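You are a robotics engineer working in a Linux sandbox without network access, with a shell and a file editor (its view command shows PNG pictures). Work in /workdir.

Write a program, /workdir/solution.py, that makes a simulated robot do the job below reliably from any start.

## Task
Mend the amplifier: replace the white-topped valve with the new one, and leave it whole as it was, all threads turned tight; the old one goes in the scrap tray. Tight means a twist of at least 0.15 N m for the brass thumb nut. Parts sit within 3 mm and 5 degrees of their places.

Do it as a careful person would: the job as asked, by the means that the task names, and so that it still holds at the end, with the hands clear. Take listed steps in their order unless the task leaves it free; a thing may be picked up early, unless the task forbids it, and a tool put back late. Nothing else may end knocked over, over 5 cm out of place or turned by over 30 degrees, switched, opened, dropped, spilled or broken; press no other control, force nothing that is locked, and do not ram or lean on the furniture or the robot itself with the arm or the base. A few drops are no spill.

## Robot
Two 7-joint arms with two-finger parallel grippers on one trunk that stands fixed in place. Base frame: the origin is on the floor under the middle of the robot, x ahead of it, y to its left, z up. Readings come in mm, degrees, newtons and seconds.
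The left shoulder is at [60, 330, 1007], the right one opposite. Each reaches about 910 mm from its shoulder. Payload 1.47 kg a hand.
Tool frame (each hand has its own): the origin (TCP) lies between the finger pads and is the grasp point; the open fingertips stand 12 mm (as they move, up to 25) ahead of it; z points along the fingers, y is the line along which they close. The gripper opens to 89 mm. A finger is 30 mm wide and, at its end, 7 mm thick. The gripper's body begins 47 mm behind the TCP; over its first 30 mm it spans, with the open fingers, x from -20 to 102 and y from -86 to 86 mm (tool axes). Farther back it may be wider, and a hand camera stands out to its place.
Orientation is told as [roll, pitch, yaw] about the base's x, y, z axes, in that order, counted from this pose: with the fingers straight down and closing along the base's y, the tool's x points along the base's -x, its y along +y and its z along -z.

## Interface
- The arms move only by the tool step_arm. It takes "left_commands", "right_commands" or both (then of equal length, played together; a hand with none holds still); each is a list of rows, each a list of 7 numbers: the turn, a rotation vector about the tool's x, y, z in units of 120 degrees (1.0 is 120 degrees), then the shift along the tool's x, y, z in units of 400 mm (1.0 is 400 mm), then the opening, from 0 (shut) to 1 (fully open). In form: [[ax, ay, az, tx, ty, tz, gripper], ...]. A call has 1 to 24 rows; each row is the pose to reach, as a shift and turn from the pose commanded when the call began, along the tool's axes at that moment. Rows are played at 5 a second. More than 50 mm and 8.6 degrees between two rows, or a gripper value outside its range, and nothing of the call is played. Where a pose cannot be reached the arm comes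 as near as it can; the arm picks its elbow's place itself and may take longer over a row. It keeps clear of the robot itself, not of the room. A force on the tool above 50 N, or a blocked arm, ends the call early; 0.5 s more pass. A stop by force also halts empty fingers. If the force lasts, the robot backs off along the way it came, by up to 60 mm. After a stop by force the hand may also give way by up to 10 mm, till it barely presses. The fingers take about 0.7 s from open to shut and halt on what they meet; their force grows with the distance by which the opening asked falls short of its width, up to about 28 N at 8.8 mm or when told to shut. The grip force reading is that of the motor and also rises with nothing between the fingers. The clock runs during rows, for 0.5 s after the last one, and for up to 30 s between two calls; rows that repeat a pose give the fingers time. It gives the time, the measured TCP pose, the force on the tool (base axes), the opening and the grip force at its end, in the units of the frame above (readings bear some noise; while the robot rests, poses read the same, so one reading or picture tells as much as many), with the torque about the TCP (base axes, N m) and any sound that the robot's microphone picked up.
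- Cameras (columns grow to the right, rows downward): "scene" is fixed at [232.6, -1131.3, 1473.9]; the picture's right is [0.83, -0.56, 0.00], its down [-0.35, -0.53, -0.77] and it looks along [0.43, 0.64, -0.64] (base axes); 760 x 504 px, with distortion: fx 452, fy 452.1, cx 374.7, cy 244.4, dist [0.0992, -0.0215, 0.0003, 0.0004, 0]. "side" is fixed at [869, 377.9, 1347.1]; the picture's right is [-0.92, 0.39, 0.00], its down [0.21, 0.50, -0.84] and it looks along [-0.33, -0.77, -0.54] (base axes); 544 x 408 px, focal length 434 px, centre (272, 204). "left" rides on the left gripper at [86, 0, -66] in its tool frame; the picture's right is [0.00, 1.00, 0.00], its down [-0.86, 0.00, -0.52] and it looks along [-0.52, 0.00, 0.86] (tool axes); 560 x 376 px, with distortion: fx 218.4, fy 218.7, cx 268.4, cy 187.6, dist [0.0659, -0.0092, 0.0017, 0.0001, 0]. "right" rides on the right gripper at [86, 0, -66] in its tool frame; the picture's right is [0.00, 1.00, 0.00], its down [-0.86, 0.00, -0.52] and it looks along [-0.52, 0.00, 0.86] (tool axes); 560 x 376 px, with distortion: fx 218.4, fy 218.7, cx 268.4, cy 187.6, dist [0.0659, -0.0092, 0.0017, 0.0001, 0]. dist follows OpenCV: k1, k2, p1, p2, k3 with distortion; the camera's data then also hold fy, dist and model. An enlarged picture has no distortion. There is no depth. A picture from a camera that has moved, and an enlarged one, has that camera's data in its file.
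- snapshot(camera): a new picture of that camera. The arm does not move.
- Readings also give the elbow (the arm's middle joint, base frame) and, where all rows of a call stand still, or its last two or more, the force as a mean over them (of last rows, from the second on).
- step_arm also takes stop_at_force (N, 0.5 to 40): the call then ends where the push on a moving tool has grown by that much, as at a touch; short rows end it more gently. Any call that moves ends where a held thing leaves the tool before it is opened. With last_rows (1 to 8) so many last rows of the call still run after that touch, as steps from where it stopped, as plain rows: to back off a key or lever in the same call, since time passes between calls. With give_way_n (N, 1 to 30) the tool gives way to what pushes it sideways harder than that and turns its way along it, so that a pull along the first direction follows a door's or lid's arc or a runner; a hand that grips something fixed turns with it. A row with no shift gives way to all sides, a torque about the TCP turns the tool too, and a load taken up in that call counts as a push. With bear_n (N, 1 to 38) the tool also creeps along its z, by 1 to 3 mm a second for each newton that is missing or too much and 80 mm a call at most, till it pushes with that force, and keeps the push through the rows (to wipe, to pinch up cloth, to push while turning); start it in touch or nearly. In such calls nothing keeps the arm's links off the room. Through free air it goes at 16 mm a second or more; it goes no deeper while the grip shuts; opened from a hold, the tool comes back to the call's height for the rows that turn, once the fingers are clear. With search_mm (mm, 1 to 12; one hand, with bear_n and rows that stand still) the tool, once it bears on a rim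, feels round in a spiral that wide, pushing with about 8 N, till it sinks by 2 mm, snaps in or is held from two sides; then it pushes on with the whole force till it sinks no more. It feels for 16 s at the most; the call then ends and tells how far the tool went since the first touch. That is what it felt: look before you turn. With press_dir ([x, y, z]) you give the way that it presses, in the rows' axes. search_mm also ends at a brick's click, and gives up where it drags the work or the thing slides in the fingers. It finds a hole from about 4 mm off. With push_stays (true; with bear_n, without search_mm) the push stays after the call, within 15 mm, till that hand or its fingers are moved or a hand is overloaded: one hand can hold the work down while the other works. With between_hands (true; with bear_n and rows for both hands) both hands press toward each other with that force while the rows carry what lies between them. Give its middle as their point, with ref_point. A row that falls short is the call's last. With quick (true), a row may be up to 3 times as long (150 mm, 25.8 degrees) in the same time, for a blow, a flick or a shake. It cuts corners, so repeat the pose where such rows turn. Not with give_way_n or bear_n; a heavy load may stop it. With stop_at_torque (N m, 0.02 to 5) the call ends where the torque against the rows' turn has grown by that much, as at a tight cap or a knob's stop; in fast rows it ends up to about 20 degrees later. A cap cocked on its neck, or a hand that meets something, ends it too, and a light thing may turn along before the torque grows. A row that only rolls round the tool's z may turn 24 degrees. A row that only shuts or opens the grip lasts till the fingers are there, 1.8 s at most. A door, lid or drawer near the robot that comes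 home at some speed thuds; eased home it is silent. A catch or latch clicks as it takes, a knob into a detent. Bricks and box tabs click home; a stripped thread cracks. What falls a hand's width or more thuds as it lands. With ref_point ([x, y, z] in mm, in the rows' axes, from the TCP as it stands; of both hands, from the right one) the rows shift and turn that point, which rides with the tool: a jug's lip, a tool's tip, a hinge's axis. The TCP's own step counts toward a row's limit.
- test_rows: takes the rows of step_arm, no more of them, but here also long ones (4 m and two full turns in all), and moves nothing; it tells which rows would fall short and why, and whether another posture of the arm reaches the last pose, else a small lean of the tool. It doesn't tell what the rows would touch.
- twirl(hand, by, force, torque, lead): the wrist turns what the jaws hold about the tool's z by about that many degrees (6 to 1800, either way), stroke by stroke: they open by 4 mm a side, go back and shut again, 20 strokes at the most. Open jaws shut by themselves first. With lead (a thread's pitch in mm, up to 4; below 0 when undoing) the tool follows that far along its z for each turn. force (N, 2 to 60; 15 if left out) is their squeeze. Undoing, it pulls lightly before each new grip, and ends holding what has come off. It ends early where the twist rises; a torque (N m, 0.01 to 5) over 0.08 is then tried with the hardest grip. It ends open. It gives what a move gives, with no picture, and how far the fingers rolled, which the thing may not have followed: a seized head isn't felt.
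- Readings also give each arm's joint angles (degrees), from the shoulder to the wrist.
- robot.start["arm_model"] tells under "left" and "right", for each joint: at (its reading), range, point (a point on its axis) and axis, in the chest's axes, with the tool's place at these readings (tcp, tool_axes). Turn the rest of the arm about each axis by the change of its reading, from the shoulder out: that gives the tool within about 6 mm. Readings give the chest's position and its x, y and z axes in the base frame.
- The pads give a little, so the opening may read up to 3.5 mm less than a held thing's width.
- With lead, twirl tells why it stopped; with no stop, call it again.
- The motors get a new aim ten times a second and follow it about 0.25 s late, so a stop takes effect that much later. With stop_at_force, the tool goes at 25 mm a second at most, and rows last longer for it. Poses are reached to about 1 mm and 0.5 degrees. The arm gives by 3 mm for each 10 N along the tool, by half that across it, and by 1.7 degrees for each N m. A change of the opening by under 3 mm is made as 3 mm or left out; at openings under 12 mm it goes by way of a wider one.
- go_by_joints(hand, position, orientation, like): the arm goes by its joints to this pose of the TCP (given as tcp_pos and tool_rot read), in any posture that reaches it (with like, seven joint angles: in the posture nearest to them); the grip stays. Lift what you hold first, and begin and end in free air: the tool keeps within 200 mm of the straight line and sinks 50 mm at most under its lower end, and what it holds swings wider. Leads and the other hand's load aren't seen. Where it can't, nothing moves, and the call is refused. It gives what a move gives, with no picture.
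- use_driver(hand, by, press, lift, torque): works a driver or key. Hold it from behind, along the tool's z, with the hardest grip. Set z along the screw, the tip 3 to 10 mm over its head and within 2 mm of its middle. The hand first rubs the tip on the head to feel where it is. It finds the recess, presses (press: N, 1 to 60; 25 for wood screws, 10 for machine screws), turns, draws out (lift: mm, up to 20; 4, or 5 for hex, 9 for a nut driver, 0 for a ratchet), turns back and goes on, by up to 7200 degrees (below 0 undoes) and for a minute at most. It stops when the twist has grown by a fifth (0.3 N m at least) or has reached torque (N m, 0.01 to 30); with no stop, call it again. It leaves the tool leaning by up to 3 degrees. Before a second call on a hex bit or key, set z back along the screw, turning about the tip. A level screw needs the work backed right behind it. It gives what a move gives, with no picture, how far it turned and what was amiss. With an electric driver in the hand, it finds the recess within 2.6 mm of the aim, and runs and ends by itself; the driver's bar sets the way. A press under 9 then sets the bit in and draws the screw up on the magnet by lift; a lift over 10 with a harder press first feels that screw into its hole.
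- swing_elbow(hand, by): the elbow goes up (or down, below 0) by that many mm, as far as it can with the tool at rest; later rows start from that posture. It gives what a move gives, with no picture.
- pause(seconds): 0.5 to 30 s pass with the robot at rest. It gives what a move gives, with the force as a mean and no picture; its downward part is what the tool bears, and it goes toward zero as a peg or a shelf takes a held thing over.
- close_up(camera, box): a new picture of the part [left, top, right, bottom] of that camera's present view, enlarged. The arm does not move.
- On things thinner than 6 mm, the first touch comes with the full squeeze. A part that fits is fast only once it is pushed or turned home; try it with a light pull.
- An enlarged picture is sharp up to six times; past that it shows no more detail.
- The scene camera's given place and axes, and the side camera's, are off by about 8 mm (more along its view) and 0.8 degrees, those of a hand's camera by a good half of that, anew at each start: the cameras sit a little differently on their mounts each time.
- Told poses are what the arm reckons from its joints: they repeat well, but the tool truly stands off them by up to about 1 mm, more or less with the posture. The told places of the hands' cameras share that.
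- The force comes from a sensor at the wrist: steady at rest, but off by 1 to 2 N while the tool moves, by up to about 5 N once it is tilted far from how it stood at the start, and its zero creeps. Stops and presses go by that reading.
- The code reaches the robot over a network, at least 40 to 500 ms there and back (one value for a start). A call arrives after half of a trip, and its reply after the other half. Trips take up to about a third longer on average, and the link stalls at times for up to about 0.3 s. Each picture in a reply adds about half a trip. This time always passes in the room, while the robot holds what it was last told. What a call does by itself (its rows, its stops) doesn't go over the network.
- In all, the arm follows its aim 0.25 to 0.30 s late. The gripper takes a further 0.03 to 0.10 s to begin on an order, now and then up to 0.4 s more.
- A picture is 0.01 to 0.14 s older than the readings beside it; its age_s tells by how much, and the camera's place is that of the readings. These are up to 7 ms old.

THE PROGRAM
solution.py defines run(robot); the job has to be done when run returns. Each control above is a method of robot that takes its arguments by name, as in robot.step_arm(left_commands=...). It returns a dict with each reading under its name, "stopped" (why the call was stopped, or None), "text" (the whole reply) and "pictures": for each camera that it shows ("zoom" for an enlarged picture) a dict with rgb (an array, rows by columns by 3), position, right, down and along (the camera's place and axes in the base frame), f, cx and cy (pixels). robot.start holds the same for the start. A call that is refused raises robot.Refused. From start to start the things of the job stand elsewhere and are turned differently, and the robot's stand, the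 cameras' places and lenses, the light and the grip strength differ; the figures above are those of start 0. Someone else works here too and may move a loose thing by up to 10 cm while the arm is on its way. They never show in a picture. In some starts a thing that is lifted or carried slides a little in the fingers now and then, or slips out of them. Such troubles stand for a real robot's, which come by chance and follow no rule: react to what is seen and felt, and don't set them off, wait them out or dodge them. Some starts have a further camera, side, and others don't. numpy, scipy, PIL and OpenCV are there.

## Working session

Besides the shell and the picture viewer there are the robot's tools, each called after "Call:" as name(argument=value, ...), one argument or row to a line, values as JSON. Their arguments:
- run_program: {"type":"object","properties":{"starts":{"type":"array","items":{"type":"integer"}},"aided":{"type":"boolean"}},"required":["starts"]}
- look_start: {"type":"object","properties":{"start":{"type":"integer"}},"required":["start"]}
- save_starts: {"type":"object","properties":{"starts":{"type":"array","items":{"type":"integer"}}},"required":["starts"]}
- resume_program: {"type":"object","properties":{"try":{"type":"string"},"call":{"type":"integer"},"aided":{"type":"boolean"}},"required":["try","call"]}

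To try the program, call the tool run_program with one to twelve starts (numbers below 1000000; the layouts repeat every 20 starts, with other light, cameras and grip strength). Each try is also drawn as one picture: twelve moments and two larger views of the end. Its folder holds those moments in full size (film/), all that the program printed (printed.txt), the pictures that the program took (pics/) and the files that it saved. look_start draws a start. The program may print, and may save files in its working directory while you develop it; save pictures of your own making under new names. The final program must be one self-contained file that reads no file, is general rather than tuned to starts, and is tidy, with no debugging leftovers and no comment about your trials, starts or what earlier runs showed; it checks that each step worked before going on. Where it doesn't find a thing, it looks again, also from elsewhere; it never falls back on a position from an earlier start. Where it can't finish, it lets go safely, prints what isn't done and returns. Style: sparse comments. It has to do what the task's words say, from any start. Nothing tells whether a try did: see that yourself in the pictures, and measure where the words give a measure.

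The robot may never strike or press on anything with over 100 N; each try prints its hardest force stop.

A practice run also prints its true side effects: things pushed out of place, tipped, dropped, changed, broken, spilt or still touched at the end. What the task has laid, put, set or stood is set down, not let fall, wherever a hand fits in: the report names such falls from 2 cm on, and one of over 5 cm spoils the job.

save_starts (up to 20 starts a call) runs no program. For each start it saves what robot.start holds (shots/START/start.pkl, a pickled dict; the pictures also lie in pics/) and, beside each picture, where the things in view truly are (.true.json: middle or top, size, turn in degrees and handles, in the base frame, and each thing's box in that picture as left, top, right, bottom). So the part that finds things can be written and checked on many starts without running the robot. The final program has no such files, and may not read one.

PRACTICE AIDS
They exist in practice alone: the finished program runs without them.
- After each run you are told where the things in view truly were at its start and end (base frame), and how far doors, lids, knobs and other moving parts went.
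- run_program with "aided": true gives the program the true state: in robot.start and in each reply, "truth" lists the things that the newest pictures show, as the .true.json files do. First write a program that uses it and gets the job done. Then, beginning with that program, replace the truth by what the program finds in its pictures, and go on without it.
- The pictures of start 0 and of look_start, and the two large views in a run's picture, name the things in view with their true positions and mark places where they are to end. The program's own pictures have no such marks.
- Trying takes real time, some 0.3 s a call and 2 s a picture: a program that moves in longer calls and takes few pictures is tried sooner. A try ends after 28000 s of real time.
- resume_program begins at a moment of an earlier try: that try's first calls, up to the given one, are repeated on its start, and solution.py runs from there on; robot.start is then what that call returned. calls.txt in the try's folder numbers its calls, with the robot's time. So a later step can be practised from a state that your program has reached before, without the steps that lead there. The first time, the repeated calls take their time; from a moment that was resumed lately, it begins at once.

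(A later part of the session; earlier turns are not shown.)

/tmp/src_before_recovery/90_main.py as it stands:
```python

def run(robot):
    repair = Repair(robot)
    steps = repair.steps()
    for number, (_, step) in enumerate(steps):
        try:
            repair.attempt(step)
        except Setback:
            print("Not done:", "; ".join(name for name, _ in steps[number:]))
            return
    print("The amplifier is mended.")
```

```bash
cd /workdir; sed -n 30,142p src/60_workshop.py
```

```text
        prisms = [prism for thing in self.standing(but) for prism in thing.prisms()]
        return prisms + [(*pos(other.pose)[:2], 0, 0, 0, 115, 2000) for other in self.hands if hand not in (None, other)]

    def use(self, hand):
        if hand is not self.working:
            self.hands[hand is self.hands[0]].park()
            self.working = hand
        if not hand.calibrated:
            self.calibrate(hand)

    def observer(self, point):
        """Readies the hand that is best placed to look at a point."""
        hand = min(self.hands, key=lambda h: np.linalg.norm(point - h.chain.shoulder) - 130 * h.calibrated)
        self.use(hand)
        return hand

    def calibrate(self, hand, reach=50):
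        """Finds how the hand's camera sits, and the amplifier with it, from four sides."""
        amp, views, traces, known = self.amp, [], [], hand.camera
        hand.set_jaws(JAWS)
        point = apply(amp.pose, [[0, 0, 110]])[0]
        for side in (-120, -40, 40, 120):
            if hand.face(point, 230, 25, azimuth(point - hand.chain.shoulder) + side):
                views.append(hand.snapshot())
        if len(views) < 3:
            raise Setback(f"the {hand.name} hand gets no view of the amplifier")
        shifts, turns = lattice(span(reach, 5), span(reach, 5), [0]), about(Z, span(18, 2))
        rough = best(scan(views, amp.outline, amp.pose, shifts, turns, 6), amp.pose)[0]
        for view in views:
            T = best(locate(view, amp.outline, up(z) @ rough, (12, 12, 0, 0, 0, 4)) for z in span(16, 8))[0]
            T = refine(view, amp.outline, T, (5, 5, 8, 0, 0, 2), (3, 2, 1.2))[0]
            traces.append(Trace(view, amp.outline, T))
            traces[-1].match(T, 1)

        def place(p):
            hand.camera = CAMERA @ shift(p[:3]) @ turn(p[3:6])
            return rough @ flat(p[6], p[7], 0, p[8])

        p, spread = np.zeros(9), np.array([3, 3, 8, .4, .4, .4, 20, 20, 5])
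        for noise in (8, 4, 2, 1, .4):
            p = solve_pose(traces, place, p, spread, noise)
        for reach in (1.5, 1):
            traces = [Trace(view, amp.outline, place(p)) for view in views]
            for trace in traces:
                trace.match(place(p), reach)
            p = solve_pose(traces, place, p, spread, .4)
        T = place(p)
        if sorted(trace.support(T) for trace in traces)[-3] < amp.least_support:
            hand.camera, amp.sure = known, False
            raise Setback("the amplifier was not recognised")
        if not amp.sure or gap(T, amp.pose) > 3:
            amp.put(T)
        hand.calibrated = amp.sure = True
        self.views += views

    def confirm(self, thing, view, reach=7):
        pose, support = thing.fit(view, reach)
        twins = [other for other in self.standing(thing) if type(other) is type(thing) and other.sure]
        thing.sure = support > thing.least_support and all(gap(other.pose, pose) > 14 for other in twins)
        if thing.sure:
            thing.put(pose, thing.parent)
        return thing.sure

    def inspect(self, hand, thing, reach=7):
        return self.confirm(thing, hand.close_up(thing.extent(reach + 8)), reach)

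    def need(self, *things):
        for thing in things:
            if not thing.sure:
                self.find(thing)

    def find(self, thing):
        """Looks for a thing where it last sat, then on the bench, then for its having toppled."""
        parent, offset = (thing.parent, thing.offset) if thing.parent else thing.perch or (None, None)
        if parent and not self.recognise(parent):
            self.find(parent)
        if parent and self.perched(thing, thing.seated(parent.pose @ offset), parent) or self.search(thing):
            return
        if not (parent and self.perched(thing, thing.toppled(parent.pose @ offset))):
            raise Setback(f"the {thing.name} was not found")

    def glances(self, point, distance, tilt, extent, subject):
        """Enlarged views of a point from two sides, in which the other things are masked."""
        hand = self.observer(point)
        for side, more in ((180, 0), (60, 12)):
            if hand.face(point, distance, tilt + more, side + azimuth(point - hand.chain.shoulder)):
                yield self.masked(hand.close_up(extent), subject)

    def masked(self, view, subject):
        view.blockers = np.vstack([view.blockers] + [placed(other.pose, other.balls) for other in self.standing(subject)
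                                                     if other.sure and other is not subject.parent])
        return view

    def recognise(self, thing, reach=7):
        """Whether a thing is within reach of where it is thought to be."""
        for view in self.glances(pos(thing.pose), thing.viewing, thing.obliquity, thing.extent(reach + 16), thing):
            if reach > 7:
                thing.put(thing.fit(view, reach)[0], thing.parent)
            if self.confirm(thing, view, 7 if reach == 7 else 3):
                return True
        return False

    def perched(self, thing, guesses, parent=None):
        if not guesses:
            return False
        poses = np.array([pose for pose, _ in guesses])
        extent = apply(poses @ inv(thing.pose), thing.extent(22)).reshape(-1, 3)
        for view in self.glances(pos(poses).mean(0), thing.viewing + 20, 25, extent, thing):
            pose, support = best(locate(view, thing.outline, pose, spread) for pose, spread in guesses)
            if support > thing.least_support:
                thing.put(pose, parent)
                thing.sure, thing.propped = True, parent is None
                return True
```

```bash
cd /workdir; cat src/70_repair.py src/90_main.py
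```

```text
# ---------------------------------------------------------------- the repair

PITCH, THREAD = 1.0, 6.3
TIGHT, FIRM = .22, .28
Step = collections.namedtuple("Step", "name action vital", defaults=[True])


class Wrench:
    """A hand that works a nut on its stud, within a range of angles."""

    def __init__(self, hand, nut, stud, grip, low, high):
        self.hand, self.nut, self.stud, self.grip, self.low, self.high = hand, nut, stud, grip, low, high
        self.angle = None

    def place(self, angle, rise=0.):
        return self.stud() @ up(self.nut.height + rise) @ about(Z, angle)

    def twist(self, end, lead=0., jaws=None, **options):
        """Turns to an angle, following a thread of this lead; tells whether it got there."""
        hand, start = self.hand, self.angle
        angles = np.linspace(start, end, int(abs(end - start) / (23 if slant(self.grip @ DOWN) < .01 else 8)) + 2)
        heights = np.clip(self.nut.height + lead * (angles - start) / 360, 0, THREAD)
        ran = hand.play(self.place(angles, heights - self.nut.height) @ self.grip, jaws, **options)
        if not ran:
            middle = (start + end) / 2
            end = middle + yaw_of(inv(self.place(middle)) @ hand.pose @ inv(self.grip))
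        self.angle, self.nut.height = end, np.clip(self.nut.height + lead * (end - start) / 360, 0, THREAD)
        self.nut.put(self.place(0), self.nut.parent)
        return ran

    def regrip(self, angle):
        hand = self.hand
        self.twist(self.angle, jaws=self.nut.gape)
        self.twist(angle)
        if gap(hand.pose, hand.aim) > 1.5:
            hand.glide(hand.aim)
        hand.set_jaws(0)
        if hand.stopped or abs(hand.opening - self.nut.width) > 3.5:
            self.nut.sure = False
            raise Setback(f"the fingers missed the {self.nut.name}")

    def undo(self):
        """Turns until a light pull lifts the nut."""
        hand = self.hand
        for _ in range(int(3600 / (self.high - self.low)) + 1):
            self.twist(self.high, PITCH)
            if self.nut.height > THREAD - 1:
                before = pos(hand.pose)[2]
                hand.line(up(8) @ hand.aim, step=2, stop_at_force=4)
                if pos(hand.pose)[2] > before + 1.2:
                    return
            self.regrip(self.low)
        raise Setback(f"the {self.nut.name} does not come off")

    def do_up(self):
        for _ in range(int(3600 / (self.high - self.low)) + 1):
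            if not self.twist(self.low, PITCH, stop_at_torque=.2) and self.tighten() > TIGHT:
                self.nut.height = 0
                return
            self.regrip(self.high)
        raise Setback(f"the {self.nut.name} does not get tight")

    def tighten(self):
        """Turns on in small steps; gives the greatest torque felt."""
        most = self.hand.torque[2]
        for _ in range(12):
            if most > FIRM or self.angle - 3 < self.low:
                break
            self.twist(self.angle - 3)
            most = max(most, self.hand.torque[2])
        return most


class Repair(Workshop):
    upset = False

    def survey(self):
        if self.amp.offset is not None:
            self.views = [View(self.robot.snapshot(camera=camera)["pictures"][camera]) for camera in self.fixed]
            self.views += [hand.snapshot() for hand in self.hands]
        avoid = []
        for thing in (self.amp, self.leaflet, self.tray, self.holder):
            thing.put(seek(self.views, thing.patches, thing.turns, avoid=avoid)[0])
            avoid += thing.prisms()
        self.leaflet.sure = True
        self.bar.mount(self.amp, flat(40, 0, 150))
        for nut, y in zip(self.nuts, (82, -82)):
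            nut.mount(self.amp, flat(40, y, 150))
        self.observer(pos(self.bar.pose))
        sockets = sorted((flat(40, y, 100) for y in (-36, 36)), key=self.whiteness)
        for valve, socket in zip((self.kept, self.old), sockets):
            valve.mount(self.amp, socket)
        self.socket.mount(self.amp, sockets[1])

    def gather(self):
        self.need(self.holder)
        if self.new.offset is None:
            self.new.put(self.holder.pose @ self.new.resting)
        self.need(self.new, self.tray)
        if self.new.parent is not self.holder:
            self.into_holder()
        self.reserve(self.bar)

    def whiteness(self, socket):
        top = apply(self.amp.pose @ socket, ring(3, 48, circle(45)))
        return np.mean([np.log(np.median(sample(view.smooth(.8), view.pixels(top))) + 9) for view in self.views[-4:]])

    def wrench(self, nut):
        """The hand, grip and range of turns with which a nut on its stud is best worked."""
        def stud():
            return self.amp.pose @ nut.home

        prisms, options, spins = self.obstacles(but=nut), [], np.arange(0, 720, 4.)
        for hand in self.hands:
            for pose, extra in zip(*nut.grips_from_above()):
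                cost = hand.access(stud() @ about(Z, spins) @ pose, nut.gape, prisms)
                for fine, run in itertools.groupby(range(len(spins)), lambda i: cost[i] < np.inf):
                    run = list(run)[:80]
                    if fine and len(run) > 8:
                        total = 200 / len(run) + extra + np.mean(cost[run]) + 2 * (not hand.calibrated)
                        options.append((Wrench(hand, nut, stud, pose, spins[run[1]], spins[run[-2]]), -total))
        if not options:
            raise Setback(f"no hand can turn the {nut.name}")
        return best(options)[0]

    def grasp(self, wrench, angle):
        wrench.angle = angle
        self.take(wrench.nut, Route(0, wrench.hand, wrench.place(angle), wrench.grip, None))

    def unscrew(self, nut):
        self.need(nut)
        if nut.parent is self.amp:
            wrench = self.wrench(nut)
            self.grasp(wrench, wrench.low)
            wrench.undo()
            nut.put(wrench.hand.pose @ inv(wrench.grip), self.amp)
            self.lift(wrench.hand, nut, 14)
            nut.height, nut.perch = THREAD, (self.amp, nut.home @ up(THREAD))
        self.store(nut)

    def take_off_bar(self):
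        for nut in self.nuts:
            if nut.parent is self.amp:
                self.unscrew(nut)
        self.store(self.bar)

    def scrap(self):
        self.need(self.tray, self.old)
        if self.old.parent is not self.tray:
            beds, costs = self.tray.beds()
            hand, goal = self.fetch(self.old, *self.old.layings(self.tray.pose @ beds, costs))
            self.lay(hand, self.aim_at(hand, self.tray, goal), self.tray)

    def into_holder(self, goals=None, costs=0):
        goals = self.holder.pose @ flat(0, 0, 59.75, circle(10)) if goals is None else goals
        hand, goal = self.fetch(self.new, goals, costs)
        self.new.keyed = False
        goal = self.aim_at(hand, self.holder, goal)
        self.seat(hand, goal, 13, 6)
        self.let_go(hand, goal, self.holder)

    def read_stripe(self, bearings):
        """Looks at the upright new valve from these sides, and again from where its stripe is, to key it."""
        valve = self.new
        hand = self.observer(pos(valve.pose))

        def look(bearing):
            if not hand.face(apply(valve.pose, [[0, 0, -5]])[0], 165, 40, bearing):
                return None
            view = hand.close_up(valve.extent(12))
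            if not self.confirm(valve, view):
                raise Setback("the new valve does not stand where it was put")
            angle = valve.stripe(view)
            if angle is None:
                return None
            valve.put(valve.pose @ about(Z, angle), valve.parent)
            return azimuth(apply(inv(valve.pose), [pos(view.pose)])[0])

        for bearing in bearings:
            obliquity = look(bearing)
            if obliquity is not None:
                if abs(obliquity) > 30:
                    look(yaw_of(valve.pose))
                valve.keyed = True
                return True
        return False

    def key_in_holder(self):
        """Finds the stripe of the new valve; if no view shows it, the valve is turned for the next look."""
        valve = self.new
        outward = azimuth(pos(valve.pose) - self.working.chain.shoulder)
        if not self.read_stripe(outward + np.array([-110, 0, 110, 180, -55, 55])):
            valve.keyed = True
            try:
                self.into_holder(valve.pose @ about(Z, np.arange(90, 271, 15)))
            finally:
                valve.keyed = False
            raise Setback("the stripe on the new valve was not seen")

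    def insert(self):
        """Stands the new valve in its holder to find its key, and brings it to the socket from there."""
        valve, goals = self.new, self.socket.pose[None]
        if not valve.keyed:
            self.need(self.holder)
            if valve.parent is not self.holder:
                self.into_holder()
            self.key_in_holder()
        if valve.parent is self.holder:
            turns = self.holder.pose @ flat(0, 0, 59.75, circle(15))
            onward = np.array([route.cost for route in self.routes(valve, turns, goals)])
            if self.route(valve, goals).cost > onward.min() + 2.5:
                self.into_holder(turns, 3 * onward)
                self.key_in_holder()
        hand, goal = self.fetch(valve, goals)
        goal = self.aim_at(hand, self.socket, goal)
        self.press_home(hand, goal)
        self.let_go(hand, goal, self.socket)
        valve.snapped = True

    def plug_in(self):
        valve = self.new
        self.need(self.socket, valve)
        if not valve.snapped:
            self.insert()
        self.read_stripe(yaw_of(self.socket.pose) + np.array([0, -35, 35]))
        if swing(valve.pose, self.socket.pose) > valve.tolerance:
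            valve.snapped, valve.tolerance = False, 5
            raise Setback("the new valve sits askew")

    def press_home(self, hand, goal):
        """Tries round the goal until the pins give under a light push, then pushes until they snap in."""
        for nudge in np.vstack([[0, 0, 0], ring(2.2, 0, circle(60))]):
            self.touch(hand, shift(nudge) @ goal, 13)
            entered = hand.press(10, 5) > 1.5 or hand.above(goal) < 7.5
            if entered:
                hand.press(30, 10, give_way_n=2)
            snapped = "snap" in hand.text
            hand.press(1, 5)
            if snapped:
                return
            if entered:
                break
        raise Setback("the new valve did not snap into its socket")

    def refit_bar(self):
        bar = self.bar
        self.need(self.amp, bar)
        if bar.parent is not self.amp:
            self.store(bar)
            hand, goal = self.fetch(bar, (self.amp.pose @ bar.home)[None])
            goal = self.aim_at(hand, self.amp, goal)
            self.seat(hand, goal, 14, 4)
            self.let_go(hand, goal, self.amp)
            if not self.inspect(hand, bar, 3):
                raise Setback("the bar does not lie on its posts")

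    def screw_on(self, nut):
        self.need(self.amp, nut)
        if nut.parent is not self.amp:
            self.store(nut)
        wrench = self.wrench(nut)
        hand = wrench.hand
        if nut.parent is self.amp:
            self.grasp(wrench, wrench.high)
        else:
            nut.height, wrench.angle = 6, wrench.high
            goal = wrench.place(wrench.high)
            self.fetch(nut, goal[None], 0, (wrench.grip[None], np.zeros(1)), [hand])
            goal = self.aim_at(hand, self.amp, goal)
            self.seat(hand, goal, 5, 3)
            slid, hand.held = hand.above(goal) > 2, None
            nut.put(goal, self.amp)
            if slid:
                wrench.regrip(wrench.high)
            nut.height -= 1
        wrench.do_up()
        self.let_go(hand, wrench.place(0), self.amp, nut)

    def recover(self):
        """After a setback: notes what has been lost, draws the hand back and puts down what it holds."""
        hand = self.working
        if hand is None:
            return
        hand.aim, thing = hand.pose, hand.held
        if thing and not hand.holds:
            x, y, _ = pos(thing.pose)
            thing.lose(flat(x, y, ground(x, y, self.obstacles()), yaw_of(thing.pose)))
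            hand.held = None
        if not hand.held:
            hand.set_jaws(min(max(hand.opening + 12, 34), JAWS))
        goal = up(30) @ hand.pose if hand.held else back(hand.pose, 30)
        if np.isfinite(hand.chain.solve(goal[None])[1][0]):
            hand.glide(goal, step=15, stop_at_force=25)
        if hand.held:
            self.check_hold(hand)
            self.put_down(thing)

    def put_down(self, thing):
        if thing is self.new:
            keyed, thing.keyed = thing.keyed, False
            if keyed or self.storage(thing).hand is None:
                return self.into_holder()
        self.store(thing)

    def attempt(self, action, tries=7):
        """Tells whether an action got done, recovering after each setback."""
        for _ in range(tries):
            try:
                if self.upset:
                    self.recover()
                self.upset = False
                action()
                return True
            except (Setback, self.robot.Refused) as setback:
                self.upset = True
                print(f"Setback: {setback}")
        return False

    def steps(self):
        """A nut that has fallen out of reach may wait until the bar and the old valve are out of the way."""
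        def for_nuts(name, action, vital, nuts=self.nuts):
            return [Step(name.format(nut.name), functools.partial(action, nut), vital) for nut in nuts]

        return [Step("find the amplifier", self.survey),
                Step("stand the new valve in its holder", self.gather),
                *for_nuts("take off the {}", self.unscrew, False),
                Step("take off the bar", self.take_off_bar),
                Step("put the old valve in the scrap tray", self.scrap),
                *for_nuts("have the {} at hand", self.store, False),
                Step("plug in the new valve", self.plug_in),
                Step("put the bar back", self.refit_bar),
                *for_nuts("tighten the {}", self.screw_on, True, self.nuts[::-1]),
                Step("see the old valve in the scrap tray", self.scrap)]

    def clear_off(self):
        if self.working:
            self.working.park()


def run(robot):
    repair = Repair(robot)
    left = repair.steps()
    while left and (repair.attempt(left[0].action) or not left[0].vital):
        left.pop(0)
    undone = [step.name for step in left] + ["move the hands clear"] * (not repair.attempt(repair.clear_off))
    print(f"Not done: {'; '.join(undone)}." if undone else "The amplifier is mended.")
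```

```bash
cd /workdir; cat src/40_things.py
```

```text
# ---------------------------------------------------------------- the things
# Patches are (kind, places, weight, slack), placed from a thing's middle and from the bench.

def grip(lean, height, depth, roll=0, aside=0):
    """A tool pose that closes across a thing's z axis at a height, the tips reaching depth past that place."""
    return (up(height) @ about(Y, -np.asarray(lean)) @ about(Z, np.add(roll, 180)) @ DOWN
            @ flat(aside, 0, np.add(depth, -24.6)))


class Thing:
    """Its pose is kept relative to a parent: another thing, a hand, or None for the room."""
    resting, balls, patches = np.eye(4), NOTHING, ()
    least_support, viewing, obliquity = .6, 170, 0

    def __init__(self, name):
        self.name, self.parent, self.offset = name, None, None
        self.sure = self.propped = False
        self.home = self.perch = None

    @property
    def pose(self):
        return self.offset if self.parent is None else self.parent.pose @ self.offset

    @property
    def in_hand(self):
        return isinstance(self.parent, Hand)

    @property
    def stored(self):
        rest = up(BENCH) @ self.resting
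        return self.parent is None and abs(pos(self.pose - rest)[2]) < 2 and abs(slant(self.pose) - slant(rest)) < 4

    def put(self, pose, parent=None):
        self.parent, self.offset = parent, pose if parent is None else inv(parent.pose) @ pose

    def mount(self, parent, home):
        self.parent, self.offset, self.home, self.sure = parent, home, home.copy(), True

    def lose(self, spot):
        self.put(spot @ self.resting)
        self.sure = self.propped = False

    def box(self, x, y, half_x, half_y, radius, top):
        x, y, top = apply(self.pose, [[x, y, top]])[0]
        return x, y, yaw_of(self.pose), half_x, half_y, radius, top

    def prisms(self):
        return [(x, y, 0, 0, 0, r, z + r) for x, y, z, r in placed(self.pose, self.balls)]

    def extent(self, margin):
        points = apply(self.pose, self.outline(500 * Z)[:, :3])
        return (points[:, None] + ring(margin, 0, circle(45))).reshape(-1, 3)

    def spread(self, pose, reach):
        return reach, reach, 0, 0, 0, min(reach, 12)

    def fit(self, view, reach):
        return locate(view, self.outline, self.pose, self.spread(self.pose, reach))

    def seated(self, perch):
        """Poses and spreads in which it may sit in a perch."""
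        return [(perch, self.spread(perch, 4))]

    def toppled(self, perch):
        """Poses and spreads in which it may have fallen about a perch."""
        return []

    def shuns(self, other):
        """Whether it cannot lie where the other stands."""
        return not (isinstance(self, Holder) or isinstance(other, Holder)) or isinstance(other, (Amplifier, Tray))

    def places(self):
        """Its pose, and those that are the same by symmetry."""
        return self.pose[None]

    def layings(self, spots, costs):
        """Poses in which it is let go to rest on these spots, and their costs."""
        return spots @ self.resting, costs

    def settled(self, laying):
        return laying


class Amplifier(Thing):
    """Its x points to the front panel, its y along the row of valves."""
    turns = circle(4)
    least_support, viewing = .42, 290
    balls = np.array([[-49, y, 80, 38] for y in (-115, -75, 80, 112)], float)
    patches = [("brass", lattice([40], [-82, 82], [160]), 1.5, 8),
               ("blue", lattice([-50], [-18, 24], [82]), 1, 8),
               ("dark", lattice([40], [-60, -36, -12, 12], [145]), .5, 0),
               ("dark", lattice([-48], [-115, -80, 80, 110], [95]), .7, 0),
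               ("red", lattice([85], [-120, -60, 0, 50], [30]), .7, 5),
               ("red", lattice([-48, 40], [-110, 0, 110], [30]), -.5, 0),
               ("wood", lattice([-48, 40], [-110, 0, 110], [30]), -1, 0)]

    def outline(self, eye):
        return np.vstack([arc(-49.8, y, 102.4, 12.2, 1) for y in (-18, 24)]
                         + [arc(40, y, 96.5, r, light) for y in (-127.8, 127.8) for r, light in ((4.55, -1), (10.2, 1))]
                         + [frame(-70.45, -28.5, -133.9, -50.3, 115.1, 0, 14), frame(-65.1, -28.4, 60.1, 131.7, 105.5, 0, 14)])

    def spread(self, pose, reach):
        return reach, reach, 0, 0, 0, reach / 2

    def fit(self, view, reach):
        """One picture tells less than the four that placed it, so only a clear move counts."""
        pose, support = super().fit(view, reach)
        return self.pose if gap(pose, self.pose) < 3 and swing(pose, self.pose) < 1.5 else pose, support

    def prisms(self):
        return [self.box(*box) for box in (
            (0, 0, 86, 151, 0, 53), (95, 88, 10, 34, 0, 43), (-49, -95, 38, 44, 0, 118), (-45, 94, 33, 38, 0, 112),
            (-50, 3, 0, 21, 15, 105), (40, -128, 0, 0, 11, 98), (40, 128, 0, 0, 11, 98),
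            (40, -82, 0, 0, 5.5, 161), (40, 82, 0, 0, 5.5, 161))]


class Socket(Thing):
    """Its origin is the middle of the valve that it takes."""
    least_support = .4

    def outline(self, eye):
        return np.vstack([rim(eye, -36, 17, 0, 1), arc(0, 0, -36, 4.45, -1, np.arange(45, 320, 20))]
                         + [arc(*ring(8.73, -36, angle), 1.28, -1, circle(60)) for angle in circle(45) + 22.5])

    def spread(self, pose, reach):
        return 4, 4, 0, 0, 0, 0

    def prisms(self):
        return [self.box(0, 0, 0, 0, 17, -36)]


class Leaflet(Thing):
    turns = circle(4)
    patches = [("paper", np.vstack([lattice([90 - .7 * z], ys, [z]) for z in (10, 120, 250)]), weight, slack)
               for ys, weight, slack in (([-200, -100, 0, 100, 200], 1, 5), ([-235, 235], -.7, 0))]
    patches += [("paper", lattice([120], [-180, -90, 0, 90, 180], [0]), -.5, 0)]

    def prisms(self):
        return [self.box(-5 - .35 * z, 0, 105 - .35 * z, 220, 15, z + 45) for z in range(0, 265, 45)]


class Tray(Thing):
    turns, viewing, least_support = np.arange(0, 180, 6.), 220, .5
    patches = [("red", lattice([-45, 0, 45], [-58, -20, 20, 58], [20]), 1, 0),
               ("red", lattice([-68, 68], [-50, 0, 50], [20]), -.3, 0),
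               ("red", lattice([-35, 35], [-83, 83], [20]), -.2, 0)]

    def outline(self, eye):
        rows = np.vstack([frame(-55, 55, -70, 70, 30, 0, 8), frame(-52, 52, -67, 67, 30, 0, 8)])
        return rows[(abs(rows[:, 0]) < 45) | (abs(rows[:, 1]) < 60)]

    def prisms(self):
        return ([self.box(x, 0, 0, 68, 3, 31) for x in (-53.5, 53.5)]
                + [self.box(0, y, 53, 0, 3, 31) for y in (-68.5, 68.5)] + [self.box(0, 0, 55, 70, 0, 4)])

    def beds(self):
        """Where a valve can lie in it, and what each place costs."""
        x, y, yaw = grid([-14, 0, 14], [-8, 0, 8], circle(15))
        beds = flat(x, y, 4, yaw)
        slack = ([36, 51] - abs(apply(beds, [[-35, 0, 0], [35, 0, 0]])[..., :2])).min((1, 2))
        return beds[slack > 7], 6 * np.exp(-slack[slack > 7] / 8)


class Holder(Thing):
    turns = np.arange(0, 90, 10.)
    patches = [("wood", np.vstack([ring(25, 12, circle(90)), ring(38, 12, circle(90) + 45)]), 1, 0),
               ("wood", ring(62, 12, circle(30)), -1.5, 0),
               ("bench", ring(62, 12, circle(30)), .5, 0)]

    def outline(self, eye):
        return np.vstack([arc(0, 0, 24, 11.4, -1), arc(0, 0, 24, 24.07), frame(-35, 35, -35, 35, 7.4)])

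    def spread(self, pose, reach):
        return (2 * reach, 2 * reach, 0, 0, 0, 45) if reach > 10 else super().spread(pose, reach)

    def prisms(self):
        return [self.box(0, 0, 35, 35, 0, 8), self.box(0, 0, 0, 0, 24.5, 24)]


class Nut(Thing):
    """Its origin is the middle of its underside."""
    width, gape = 23.4, 34
    viewing, obliquity, height = 160, 30, 0
    turns, headings = np.zeros(1), circle(45)
    balls = np.array([[0, 0, 6.5, 12.5]])
    crest, girth = np.array([[0, 0, 8.2]]), 8
    rims = np.vstack([ring(radius, z, circle(20)) for radius, z in ((11.7, 13), (11.7, 3.4), (7, 0))])
    patches = [("bench", ring(5, 8, circle(90)), -1, 0),
               ("brass", ring(5, 8, circle(90)), 1.5, 0),
               ("brass", ring(24, 8, circle(45)), -1.5, 0),
               ("bench", ring(30, 6, circle(45)), .8, 0)]

    @staticmethod
    def on_side(pose):
        return 45 < slant(pose) < 135

    @staticmethod
    def leans(pose):
        return 4 < slant(pose) % 90 < 86

    def outline(self, eye):
        rise = unit(eye)[2]
        rows = [rim(eye, 13, 11.5), rim(eye, 3.4, 11.5)]
        if rise > .15:
            rows += [arc(0, 0, 13, 3.3, -1), rim(eye, 13, 11.5, 180)]
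        if rise < .15:
            rows += [rim(eye, 0, 7)]
        if rise < -.15:
            rows += [arc(0, 0, 0, 3.3, 1), rim(eye, 0, 7, 180)]
        if rise < -.6:
            rows += [rim(eye, 3.4, 11.5, 180)]
        if abs(rise) < .6:
            rows += [flanks(eye, 11.5, 3.4, 13, 0, 1)]
        return np.vstack(rows)

    def spread(self, pose, reach):
        if self.leans(pose):
            return min(reach, 5), min(reach, 5), min(reach, 5), 20, 20, 0
        return (0, reach, reach, 20, 0, 0) if self.on_side(pose) else (reach, reach, 0, 0, 0, 0)

    def tumbled(self, pose, eye, tilts, headings):
        """Other ways of lying on the same ground, in which its head shows in the same place."""
        tilt, heading = grid(tilts, headings)
        turned, head = about(Z, heading) @ about(Y, tilt) @ up(-8.2), apply(pose, [[0, 0, 8.2]])[0]
        heights = apply(pose, self.rims)[:, 2].min() - apply(turned, self.rims)[..., 2].min(1)
        return shift(eye + np.outer((heights - eye[2]) / (head - eye)[2], head - eye)) @ turned

    def fit(self, view, reach):
        """Far from its place it may lie in any way; the more brass a pose covers, the likelier it is."""
        def merit(fit):
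            hull = cv2.convexHull(view.pixels(apply(fit[0], self.rims)).astype(np.int32))
            inside = cv2.fillConvexPoly(np.zeros_like(view.clear), hull, 1)
            area = (22 * view.focal[0] / gap(view.pose, self.pose)) ** 2
            return fit[1] + (inside * view.colours["brass"]).sum() / area - .15 * self.leans(fit[0])

        fits = [super().fit(view, reach)]
        for tilts, step in (([0, 180], 360), ([90], 36), ([30, 60, 120, 150], 72)) if reach > 10 else ():
            if max(fits, key=merit)[1] < .78:
                poses = self.tumbled(fits[0][0], pos(view.pose), tilts, circle(step))
                fits += [locate(view, self.outline, pose, self.spread(pose, 9)) for pose in poses]
        return max(fits, key=merit)

    def shuns(self, other):
        return isinstance(other, (Nut, Leaflet))

    def places(self):
        return self.pose @ about(Z, [0] if self.in_hand else circle(15))

    def grips_from_above(self, aside=0):
        lean, aside = grid([0, 4, 8, 12, 20], aside)
        a = np.radians(lean)
        return grip(lean, 8, (6.1 - (15 + abs(aside)) * np.sin(a)) / np.cos(a), 0, aside), lean / 4 + abs(aside) / 2

    def grips(self, pose):
        """Upright it is best taken from above; a corner of the pads reaches under things and turns it over."""
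        lying = int(round(slant(pose) / 90))
        leans, height, inset = (([30, 45, 60], 8, 4.3), ([45, 55, 65, 78, 90, 110, 130], 8.2, 7),
                                ([120, 127, 135, 155, 180], 5.5, 4.3))[lying]
        lean, roll, side = grid(leans, [0, 180], [-1, 1])
        corners = grip(lean, height, inset, roll, side * (15 - inset)), 4 + lean / 15
        return corners if lying else [np.concatenate(pair) for pair in zip(self.grips_from_above([0, 9, -9]), corners)]

    def layings(self, spots, costs):
        tilt, height, extra = np.array([[0, 0, 0], [20, 11, 4], [35, 9, 4.5], [35, 13, 5], [52, 12, 7], [52, 19, 9],
                                        [90, 13, 14], [90, 22, 15], [180, 13, 20]]).T
        return (spots[:, None] @ up(height) @ about(Y, tilt)).reshape(-1, 4, 4), np.add.outer(costs, extra).ravel()

    def settled(self, laying):
        return flat(*pos(laying)[:2], BENCH)


class Bar(Thing):
    """Its origin is the middle of its top, its y runs along it."""
    width, gape = 39, 58
    resting, viewing = up(12), 190
    turns, headings = np.arange(0, 180, 5.), circle(15)
    balls = np.array([[x, y, -6, 11] for x in (-11, 11) for y in np.linspace(-89, 89, 9)])
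    crest, girth = lattice([0], [0, 60, -60], [0]), 0
    patches = [("bench", lattice([-11, 11], [-88, -60, -12, 12, 60, 88], [12]), -1, 0),
               ("dark", lattice([-11, 11], [-88, -60, -12, 12, 60, 88], [12]), .5, 0),
               ("bench", np.vstack([lattice([-38, 38], [-70, 0, 70], [6]), lattice([0], [-115, 115], [6])]), 1, 0)]

    def outline(self, eye):
        return np.vstack([frame(-19.5, 19.5, -98, 98, 0)] + [arc(0, y, 0, 9) for y in (-36, 36)]
                         + [arc(0, y, 0, 3.5, 0, circle(30)) for y in (-82, 82)])

    def spread(self, pose, reach):
        return (reach, reach, 4, 3, 6, 5) if self.propped else super().spread(pose, reach)

    def seated(self, perch):
        return [(perch, (3, 3, 0, 0, 0, 2))]

    def toppled(self, perch):
        return [(perch @ flat(x, 0, 8, yaw), (15, 25, 10, 10, 30, 8)) for x, yaw in zip(*grid([-15, 15], span(30, 15)))]

    def lose(self, spot):
        super().lose(spot if abs(wrap(yaw_of(spot) - yaw_of(self.pose))) < 90 else spot @ about(Z, 180))

    def prisms(self):
        return super().prisms() if self.propped else [self.box(0, 0, 19.5, 98, 0, 0)]

    def grips(self, pose):
        along, spin, lean, roll = grid([0, 20, -20, 42, -42, 66, -66], [90, -90], [0, 10, 20], [0, 180])
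        return flat(0, along, 0, spin) @ grip(lean, 0, 10.5 - .22 * lean, roll), lean / 4 + abs(along) / 4


class Valve(Thing):
    """Its z runs from the pins to the dome; once it is keyed, its x points through the red stripe."""
    width, gape = 29.5, 43
    keyed, snapped, tolerance = False, False, 3.8
    resting = up(15.3) @ about(Y, 91.3)
    turns, headings = circle(15), circle(30)
    balls = np.array([[0, 0, z, r] for z, r in ((-39, 11), (-26, 18), (-8, 15), (6, 15), (20, 15), (34.6, 15))])
    crest, girth = lattice([0], [0], [0, -26, 26]), 15
    patches = [("bench", lattice([-26, -13, 0, 13, 26, 39], [-6, 6], [16]), -1, 0),
               ("dark", lattice([-26, 39], [-6, 6], [16]), 1, 3),
               ("red", lattice([-26], [-6, 6], [20]), .4, 0),
               ("bench", np.vstack([lattice([-30, 0, 30], [-38, 38], [16]), lattice([-70, 70], [0], [16])]), 1, 0)]

    def lose(self, spot):
        super().lose(spot)
        self.keyed = self.snapped = False

    def outline(self, eye):
        rows = np.vstack([flanks(eye, 15.95, -35, -16, 0, 1.5), flanks(eye, 14.46, -12, 33, 0, 3),
                          rim(eye, -35.75, 15.95), rim(eye, -15.8, 15.95)])
        rows = rows[~hidden(rows[:, :3], eye, self.balls[2:] - [0, 0, 0, .8])]
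        return np.vstack([rows, rim(eye, 24.3, 14.46), dome(eye, 34.6, 14.5)])

    def extent(self, margin):
        return (apply(self.pose, [[0, 0, -34], [0, 0, 34]])[:, None] + (12 + margin) * np.r_[np.eye(3), -np.eye(3)]).reshape(-1, 3)

    def spread(self, pose, reach):
        if self.propped:
            return 5, reach, reach, 1.5 * reach, 5, 0
        return (reach, reach, 0, 1, 1, 0) if slant(pose) < 45 else (0, reach, reach, 1.5 * reach, 0, 0)

    def fit(self, view, reach):
        """Far from its place it may also lie the other way round."""
        turns = about(Z, [0, 180] if reach > 10 else [0])
        poses = shift(pos(self.pose)) @ turns @ shift(-pos(self.pose)) @ self.pose
        return best(locate(view, self.outline, pose, self.spread(pose, reach)) for pose in poses)

    def seated(self, perch):
        return [(perch, (4, 4, 12, 5, 5, 0))] if slant(perch) < 45 else [(perch, (0, 35, 25, 35, 0, 0))]

    def toppled(self, perch):
        heading, tilt = grid(circle(40), [25, 50, 75])
        poses = perch @ flat(0, 0, -38, heading) @ about(Y, tilt) @ up(42)
        return [(pose, (12, 16, 16, 18, 13, 0)) for pose in poses] if slant(perch) < 45 else []

    def places(self):
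        free = not self.keyed and (self.propped or self.in_hand or slant(self.pose) < 45)
        return self.pose @ about(Z, circle(15) if free else [0])

    def grips(self, pose):
        if self.keyed:
            spin, lean = grid(circle(6), [0, 8, 16, 24, 32, 42])
            return about(Z, spin) @ grip(lean, 24, 16 - lean / 6), lean / 6 + (abs(spin) > 56)
        if slant(pose) < 45:
            lean, height = grid([0, 10, 20, 30, -10, -20, -30], [24, 32])
            return grip(lean, height, 16 - abs(lean) / 6), abs(lean) / 15 + (height - 24) / 2
        lean, height, roll, below = grid([35, 45, 55, 65, 78, 90, 110, 130], [-27, 4, 16, 26], [0, 180], [12, 7])
        a = np.radians(lean)
        return (grip(lean, height, (below - 15 * abs(np.cos(a))) / np.sin(a), roll),
                abs(height - 4) / 20 + 20 / lean + (12 - below))

    def layings(self, spots, costs):
        tilts = np.array([91.3, 78, 70, 62])
        poses = spots[:, None] @ shift([-35.75, 0, 0]) @ about(Y, tilts) @ shift([-15.95, 0, 35.75])
        return poses.reshape(-1, 4, 4), np.add.outer(costs, (91.3 - tilts) / 12).ravel()

    def settled(self, laying):
        return laying @ shift([15.95, 0, -35.75]) @ about(Y, -slant(laying)) @ shift([35.75, 0, 0]) @ self.resting

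    def stripe(self, view):
        """The angle from its x at which the red stripe shows, or None."""
        angles = azimuth(apply(inv(self.pose), [pos(view.pose)])[0]) + np.arange(-76, 76, .5)
        points = apply(self.pose, ring(15.95, np.arange(-32, -18.)[:, None], angles))
        rgb = np.log(sample(view.smooth(1), view.pixels(points)) + 8)
        red = np.median((rgb[..., 0] - rgb[..., 1]) * view.sees(points), 0)
        band = np.flatnonzero(red > (red.max() + np.median(red)) / 2)
        if red.max() - np.median(red) > .4 and 20 < len(band) <= np.ptp(band) + 1 < 46 and 0 < band[0] < len(red) - 46:
            return wrap(angles[band].mean())
        return None
```

```bash
cd /workdir; cat dev/ed.py; cat /tmp/o.py; cat dev/m2.sh dev/build.sh; cat dev/rec.py dev/main.py dev/opt.py dev/x_res.py
```

```text
import glob
def sub(key,a,b,n=1):
    f=glob.glob(f'/workdir/src/{key}*')[0] if '/' not in key else key
    s=open(f).read(); assert a in s,(f,a); open(f,'w').write(s.replace(a,b,n))
def cut(key,a,b,new):
    f=glob.glob(f'/workdir/src/{key}*')[0] if '/' not in key else key
    s=open(f).read(); i=s.index(a); j=s.index(b,i+1) if b else len(s); open(f,'w').write(s[:i]+new+s[j:])
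RUN='023_start52'; TAG='plug in the new valve'; WORKING='left'; TRIES=1; LAST=0
def AFTER(w,R):
    h=w.working; h.jaws=0; v=w.new; v.keyed=True; goal=w.socket.pose
    v.put(up(45)@goal,h); h.held=v; G=inv(v.offset); S=np.array([683,136.3,840]); out_=unit((pos(goal)-h.chain.shoulder)*[1,1,0]); side=np.cross(Z,out_)
    rel=lambda d:np.array([d@out_,d@side,d[2]])
    def tr(): return min([t for t in R.truth if t['name']=='valve'],key=lambda t:np.linalg.norm(np.array(t['centre'])-pos(h.pose)))
    def tv(): t=tr(); return '%s y%s t%s'%(np.round(rel(t['centre']-S)),t['yaw'],t['tilt'])
    np.set_printoptions(precision=1)
    def st(s):
        T=goal@inv(v.offset); return ['|',s,rel(pos(h.pose)-pos(T)),'%.1f'%swing(h.pose,T),rel(h.force),'SNAP' if 'snap' in h.text else '']
    def trial(mode,d):
        out=[mode,d]; ok=False
        try:
            v.gauge(); w.carry(h,goal); w.touch(h,shift(d*out_)@goal,13); out+=[tv()]
            s=h.press(10,5,move=-out_*(1 if mode in 'FGH' else 0)); out+=st('10')
            if s>1.5 or h.above(goal)<7.5:
                if mode=='A': h.press(30,10,give_way_n=2)
                if mode=='F': h.press(30,10,move=-2*out_,give_way_n=2)
                if mode=='G': h.press(30,10,move=-2.5*out_)
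                if mode=='H': h.press(30,10,move=-2.5*out_,give_way_n=5)
                out+=st('30'); ok='snap' in h.text
            h.press(1,5); out+=[tv()]
        except Setback as e: out+=[e]
        print(*out,file=R.t); return ok
    def cycle(mode,d,G2=None):
        nonlocal G
        ok=trial(mode,d)
        for k in (-1.5,-.5,-2.5):
            if ok: break
            h.line(up(25)@h.pose,step=5); h.glide(up(45)@goal@G); ok=trial('A',k)
        if not ok: raise SystemExit
        h.set_jaws(v.gape); G=G if G2 is None else G2
        if G2 is not None: h.glide(back(h.pose,45)); h.held=None; v.put(goal,w.socket); h.travel(back(goal@G,45)); h.held=v
        v.parent=h; v.offset=inv(G); h.glide(goal@G); h.glide(goal@G); h.set_jaws(0); h.line(up(45)@goal@G,step=15,stop_at_force=25)
    for mode in 'AFGH':
        for d in (0,1.2,-1.2): cycle(mode,d)
    P,c=v.grips(goal); c=c+h.access(goal@P,v.gape,w.obstacles(but=v)); c[slant(P@DOWN)<40]=np.inf
    cycle('A',-1,P[c.argmin()]); print('lean 42',file=R.t)
    for mode in 'AFGH':
        for d in (0,1.2,-1.2): cycle(mode,d)
#!/bin/bash
# m2.sh mode a b
cd /workdir; export OMP_NUM_THREADS=1 OPENBLAS_NUM_THREADS=1; m=$((($2+$3)/2))
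python -W ignore dev/mock2.py $1 $2 $m > /tmp/m_$1_1.txt 2>&1 & python -W ignore dev/mock2.py $1 $m $3 > /tmp/m_$1_2.txt 2>&1; wait
cat /tmp/m_$1_1.txt /tmp/m_$1_2.txt | sed 's/unreach@cal<use<observer//g' > /tmp/m_$1.txt
#!/bin/bash
# build.sh [extra files]: concatenates src into solution.py
cd /workdir; cat src/[0-8]*.py > dev/lib.py; cat dev/lib.py ${@:-src/90_main.py} > solution.py; python -m py_compile solution.py


import pickle, sys, traceback
np.set_printoptions(precision=2, suppress=True, linewidth=170)


class Rec:
    """dev only: logs calls"""
    def __init__(s, robot):
        s.r, s.start, s.Refused = robot, robot.start, robot.Refused
        s.f = open('log.pkl', 'wb'); s.t = open('trace.txt', 'w'); s.n = 0; s.truth = robot.start.get('truth'); s.tag = ''
        s.dump('start', {}, robot.start)
    def dump(s, name, k, o):
        o = dict(o)
        o['pictures'] = {c: dict(p, rgb=cv2.imencode('.png', p['rgb'])[1]) for c, p in o.get('pictures', {}).items()}
        who = sys._getframe(2); st = []
        while who and len(st) < 8:
            st.append(who.f_code.co_name); who = who.f_back
        pickle.dump((s.n, name, k, o, st, s.tag), s.f); s.f.flush()
        h = k.get('hand') or k.get('camera') or ('left' if 'left_commands' in k else 'right')
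        if h + '_tcp_pos' in o:
            g = lambda x: str(o[h + '_' + x]).replace(', ', ' ')
            ex = [l for l in o.get('text', '').split('\n') if l and not l.startswith(('left_', 'right_', 'chest', 'clock', 'truth', 'right joints', 'left joints', 'stops so far'))]
            print(s.n, '%.0f' % o['clock'], name[:5], h[0], '<'.join(x for x in st if x not in ('play', 'line', 'f', 'run', '<module>', 'guarded', 'attempt', '_run_code', '_run_module_as_main', 'detour', 'by_joints'))[:44], g('tcp_pos'), g('tool_rot'), 'F', g('contact_force'), 'T', g('wrist_torque'), 'o', g('opening'),
                  {a[-6:]: b for a, b in k.items() if a not in ('press_dir', 'left_commands', 'right_commands', 'hand', 'position', 'orientation', 'like', 'camera', 'box')} or '', ' | '.join(ex).replace('the force on the tool changed by as much as was asked', 'force').split('; the commanded')[0][:160] if name not in ('snapshot', 'close_up') else '', file=s.t, flush=True)
    def note(s, *a): print('#', *a, file=s.t, flush=True)
    def __getattr__(s, name):
        def f(**k):
            s.n += 1
            try: o = getattr(s.r, name)(**k)
            except s.Refused as e:
                s.note('REFUSED', name, str(e)[:300]); raise
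            if o.get('truth'): s.truth = o['truth']
            s.dump(name, k, o); return o
        return f

NAMES = {'amplifier': 'valve power amplifier', 'scrap tray': 'scrap tray', 'valve holder': 'valve holder', 'bar': 'retaining bar', 'first nut': 'brass thumb nut', 'second nut': 'brass thumb nut', 'old valve': 'white-topped valve', 'new valve': 'valve'}
MID = {'amplifier': 81, 'scrap tray': 15, 'valve holder': 12, 'bar': -6, 'first nut': 6.5, 'second nut': 6.5}


def err(R, t):
    c = [x for x in (R.truth or []) if x['name'] == NAMES.get(t.name)]
    if not c or t.offset is None: return ''
    p = apply(t.pose, [[0, 0, MID.get(t.name, 0)]])[0]
    x = min(c, key=lambda x: np.linalg.norm(p - x['centre']))
    return 'err %s yaw %.1f/%s tilt %.1f/%s' % (np.round(p - x['centre'], 1), wrap(yaw_of(t.pose) + 90), x['yaw'], slant(t.pose), x['tilt'])


def run(robot):
    import time, copy
    R = Rec(robot)
    def hook(cls, name, after):
        f0 = getattr(cls, name)
        def f(*a, **k):
            t0 = time.process_time(); r = f0(*a, **k); after(r, time.process_time() - t0, *a); return r
        setattr(cls, name, f)
    def onfit(r, dt, t, v, reach):
        o, p = t.offset, t.parent; t0 = t.pose; t.put(r[0], p)
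        R.note('fit', t.name, 'reach', reach, 'sup %.2f' % r[1], 'moved', np.round(pos(r[0]) - pos(t0), 1), err(R, t), '%.1fs' % dt); t.offset = o
        R.dump('fit', {}, dict(thing=t.name, prior=t0, pose=r[0], sup=r[1], reach=reach, camera=v.hand.camera if v.hand else None))
    fit0 = Workshop.confirm
    def confirm(w, t, v, reach=7):
        f0 = t.fit
        def f(v, reach):
            t0 = time.process_time(); r = f0(v, reach); onfit(r, time.process_time() - t0, t, v, reach); return r
        t.fit = f
        try: return fit0(w, t, v, reach)
        finally: del t.fit
    Workshop.confirm = confirm
    hook(Nut, 'fit', lambda r, dt, t, v, reach: reach == 14 and onfit(r, dt, t, v, reach))
    hook(Workshop, 'calibrate', lambda r, dt, w, h: (R.note('cal', h.name, pos(inv(CAMERA) @ h.camera), rotvec(inv(CAMERA) @ h.camera), err(R, w.amp), '%.1fs' % dt), R.dump('cal', {}, dict(hand=h.name, camera=h.camera, amp=w.amp.pose))))
    hook(Workshop, 'route', lambda r, dt, w, t, *a: R.note('route', t.name, '%.1f' % r.cost, r.hand and (r.hand.name, 'lean %.0f' % slant(r.grip @ DOWN), np.round(pos(r.grip)), 'goal', np.round(pos(r.goal)), 'tilt %.0f' % slant(r.goal)), '%.1fs' % dt))
    hook(Workshop, 'carry', lambda r, dt, w, h, *a: R.note('held', h.held.name, err(R, h.held)))
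    hook(Workshop, 'let_go', lambda r, dt, w, h, *a: R.note('let go', *[(t.name, err(R, t)) for t in w.things if t.offset is not None and gap(t.pose, a[0]) < 1]))
    hook(Repair, 'wrench', lambda r, dt, w, n: R.note('wrench', r.hand.name, 'lean %.0f' % slant(r.grip @ DOWN), r.low, r.high, '%.1fs' % dt))
    hook(Valve, 'stripe', lambda r, dt, t, v: R.note('stripe', r, r is not None and wrap(yaw_of(t.pose) + r + 90), err(R, t)))
    Setback.__init__ = lambda e, m: R.note('SETBACK', m)
    hook(Workshop, 'perched', lambda r, dt, w, t, g, *a: R.note('perched', t.name, len(g), r, err(R, t), '%.1fs' % dt))
    repair = Repair(R)
    if 'RESUME' in globals(): RESUME(repair, R)
    steps = (repair.steps() + [Step('clear', repair.clear_off)])[globals().get('FIRST', 0):globals().get('LAST', 99)]
    def save():
        st = dict(things={t.name: {k: (v.name if k == 'parent' and v is not None else v) for k, v in t.__dict__.items() if k != 'perch'} for t in repair.things},
                  hands={h.name: dict(camera=h.camera, calibrated=h.calibrated, offsets=h.offsets, jaws=h.jaws) for h in repair.hands})
        R.dump('state', {}, st)
    for number, (name, step, vital) in enumerate(steps):
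        R.note('=====', name); R.tag = name; save()
        def guarded():
            try: step()
            finally: pass
        try:
            if not repair.attempt(guarded, globals().get('TRIES', 7)):
                print('Not done:', name)
                if vital: return
        except Exception:
            R.note(traceback.format_exc()); print('CRASH', name, traceback.format_exc()[-300:]); return
    print('done, calls', R.n)
TRIES=5

def _load(run):
    out = []
    with open(f'/workdir/runs/{run}/log.pkl', 'rb') as f:
        while True:
            try: r = pickle.load(f)
            except Exception: break
            out.append(r)
    return out


def _pics(o): return {c: dict(p, rgb=cv2.imdecode(p['rgb'], 1)) for c, p in o['pictures'].items()}


_init = Workshop.__init__
def _init2(w, robot):
    robot.start = dict(robot.start, pictures=_pics(_load(RUN)[0][3])); _init(w, robot)
Workshop.__init__ = _init2


def RESUME(w, R):
    names = {t.name: t for t in w.things} | {h.name: h for h in w.hands}; w.views = []
    for m, name, k, o, st, tg in _load(RUN):
        if name == 'state':
            for t, d in o['things'].items():
                names[t].__dict__.update(d); names[t].parent = names.get(d['parent'])
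            for h, d in o['hands'].items(): names[h].__dict__.update(d)
            if tg == TAG: break
        if 'left_tcp_pos' in o:
            for h in w.hands: h.read(o)
        if name in ('snapshot', 'start'):
            w.views += [View(p, names.get(c)) for c, p in _pics(o).items()]
    for h in w.hands: h.read(R.start); h.aim = h.pose; h.jaws = h.opening
    w.working = names[WORKING]
    globals()['FIRST'] = [s.name for s in w.steps()].index(TAG)
    if 'AFTER' in globals(): AFTER(w, R)
```

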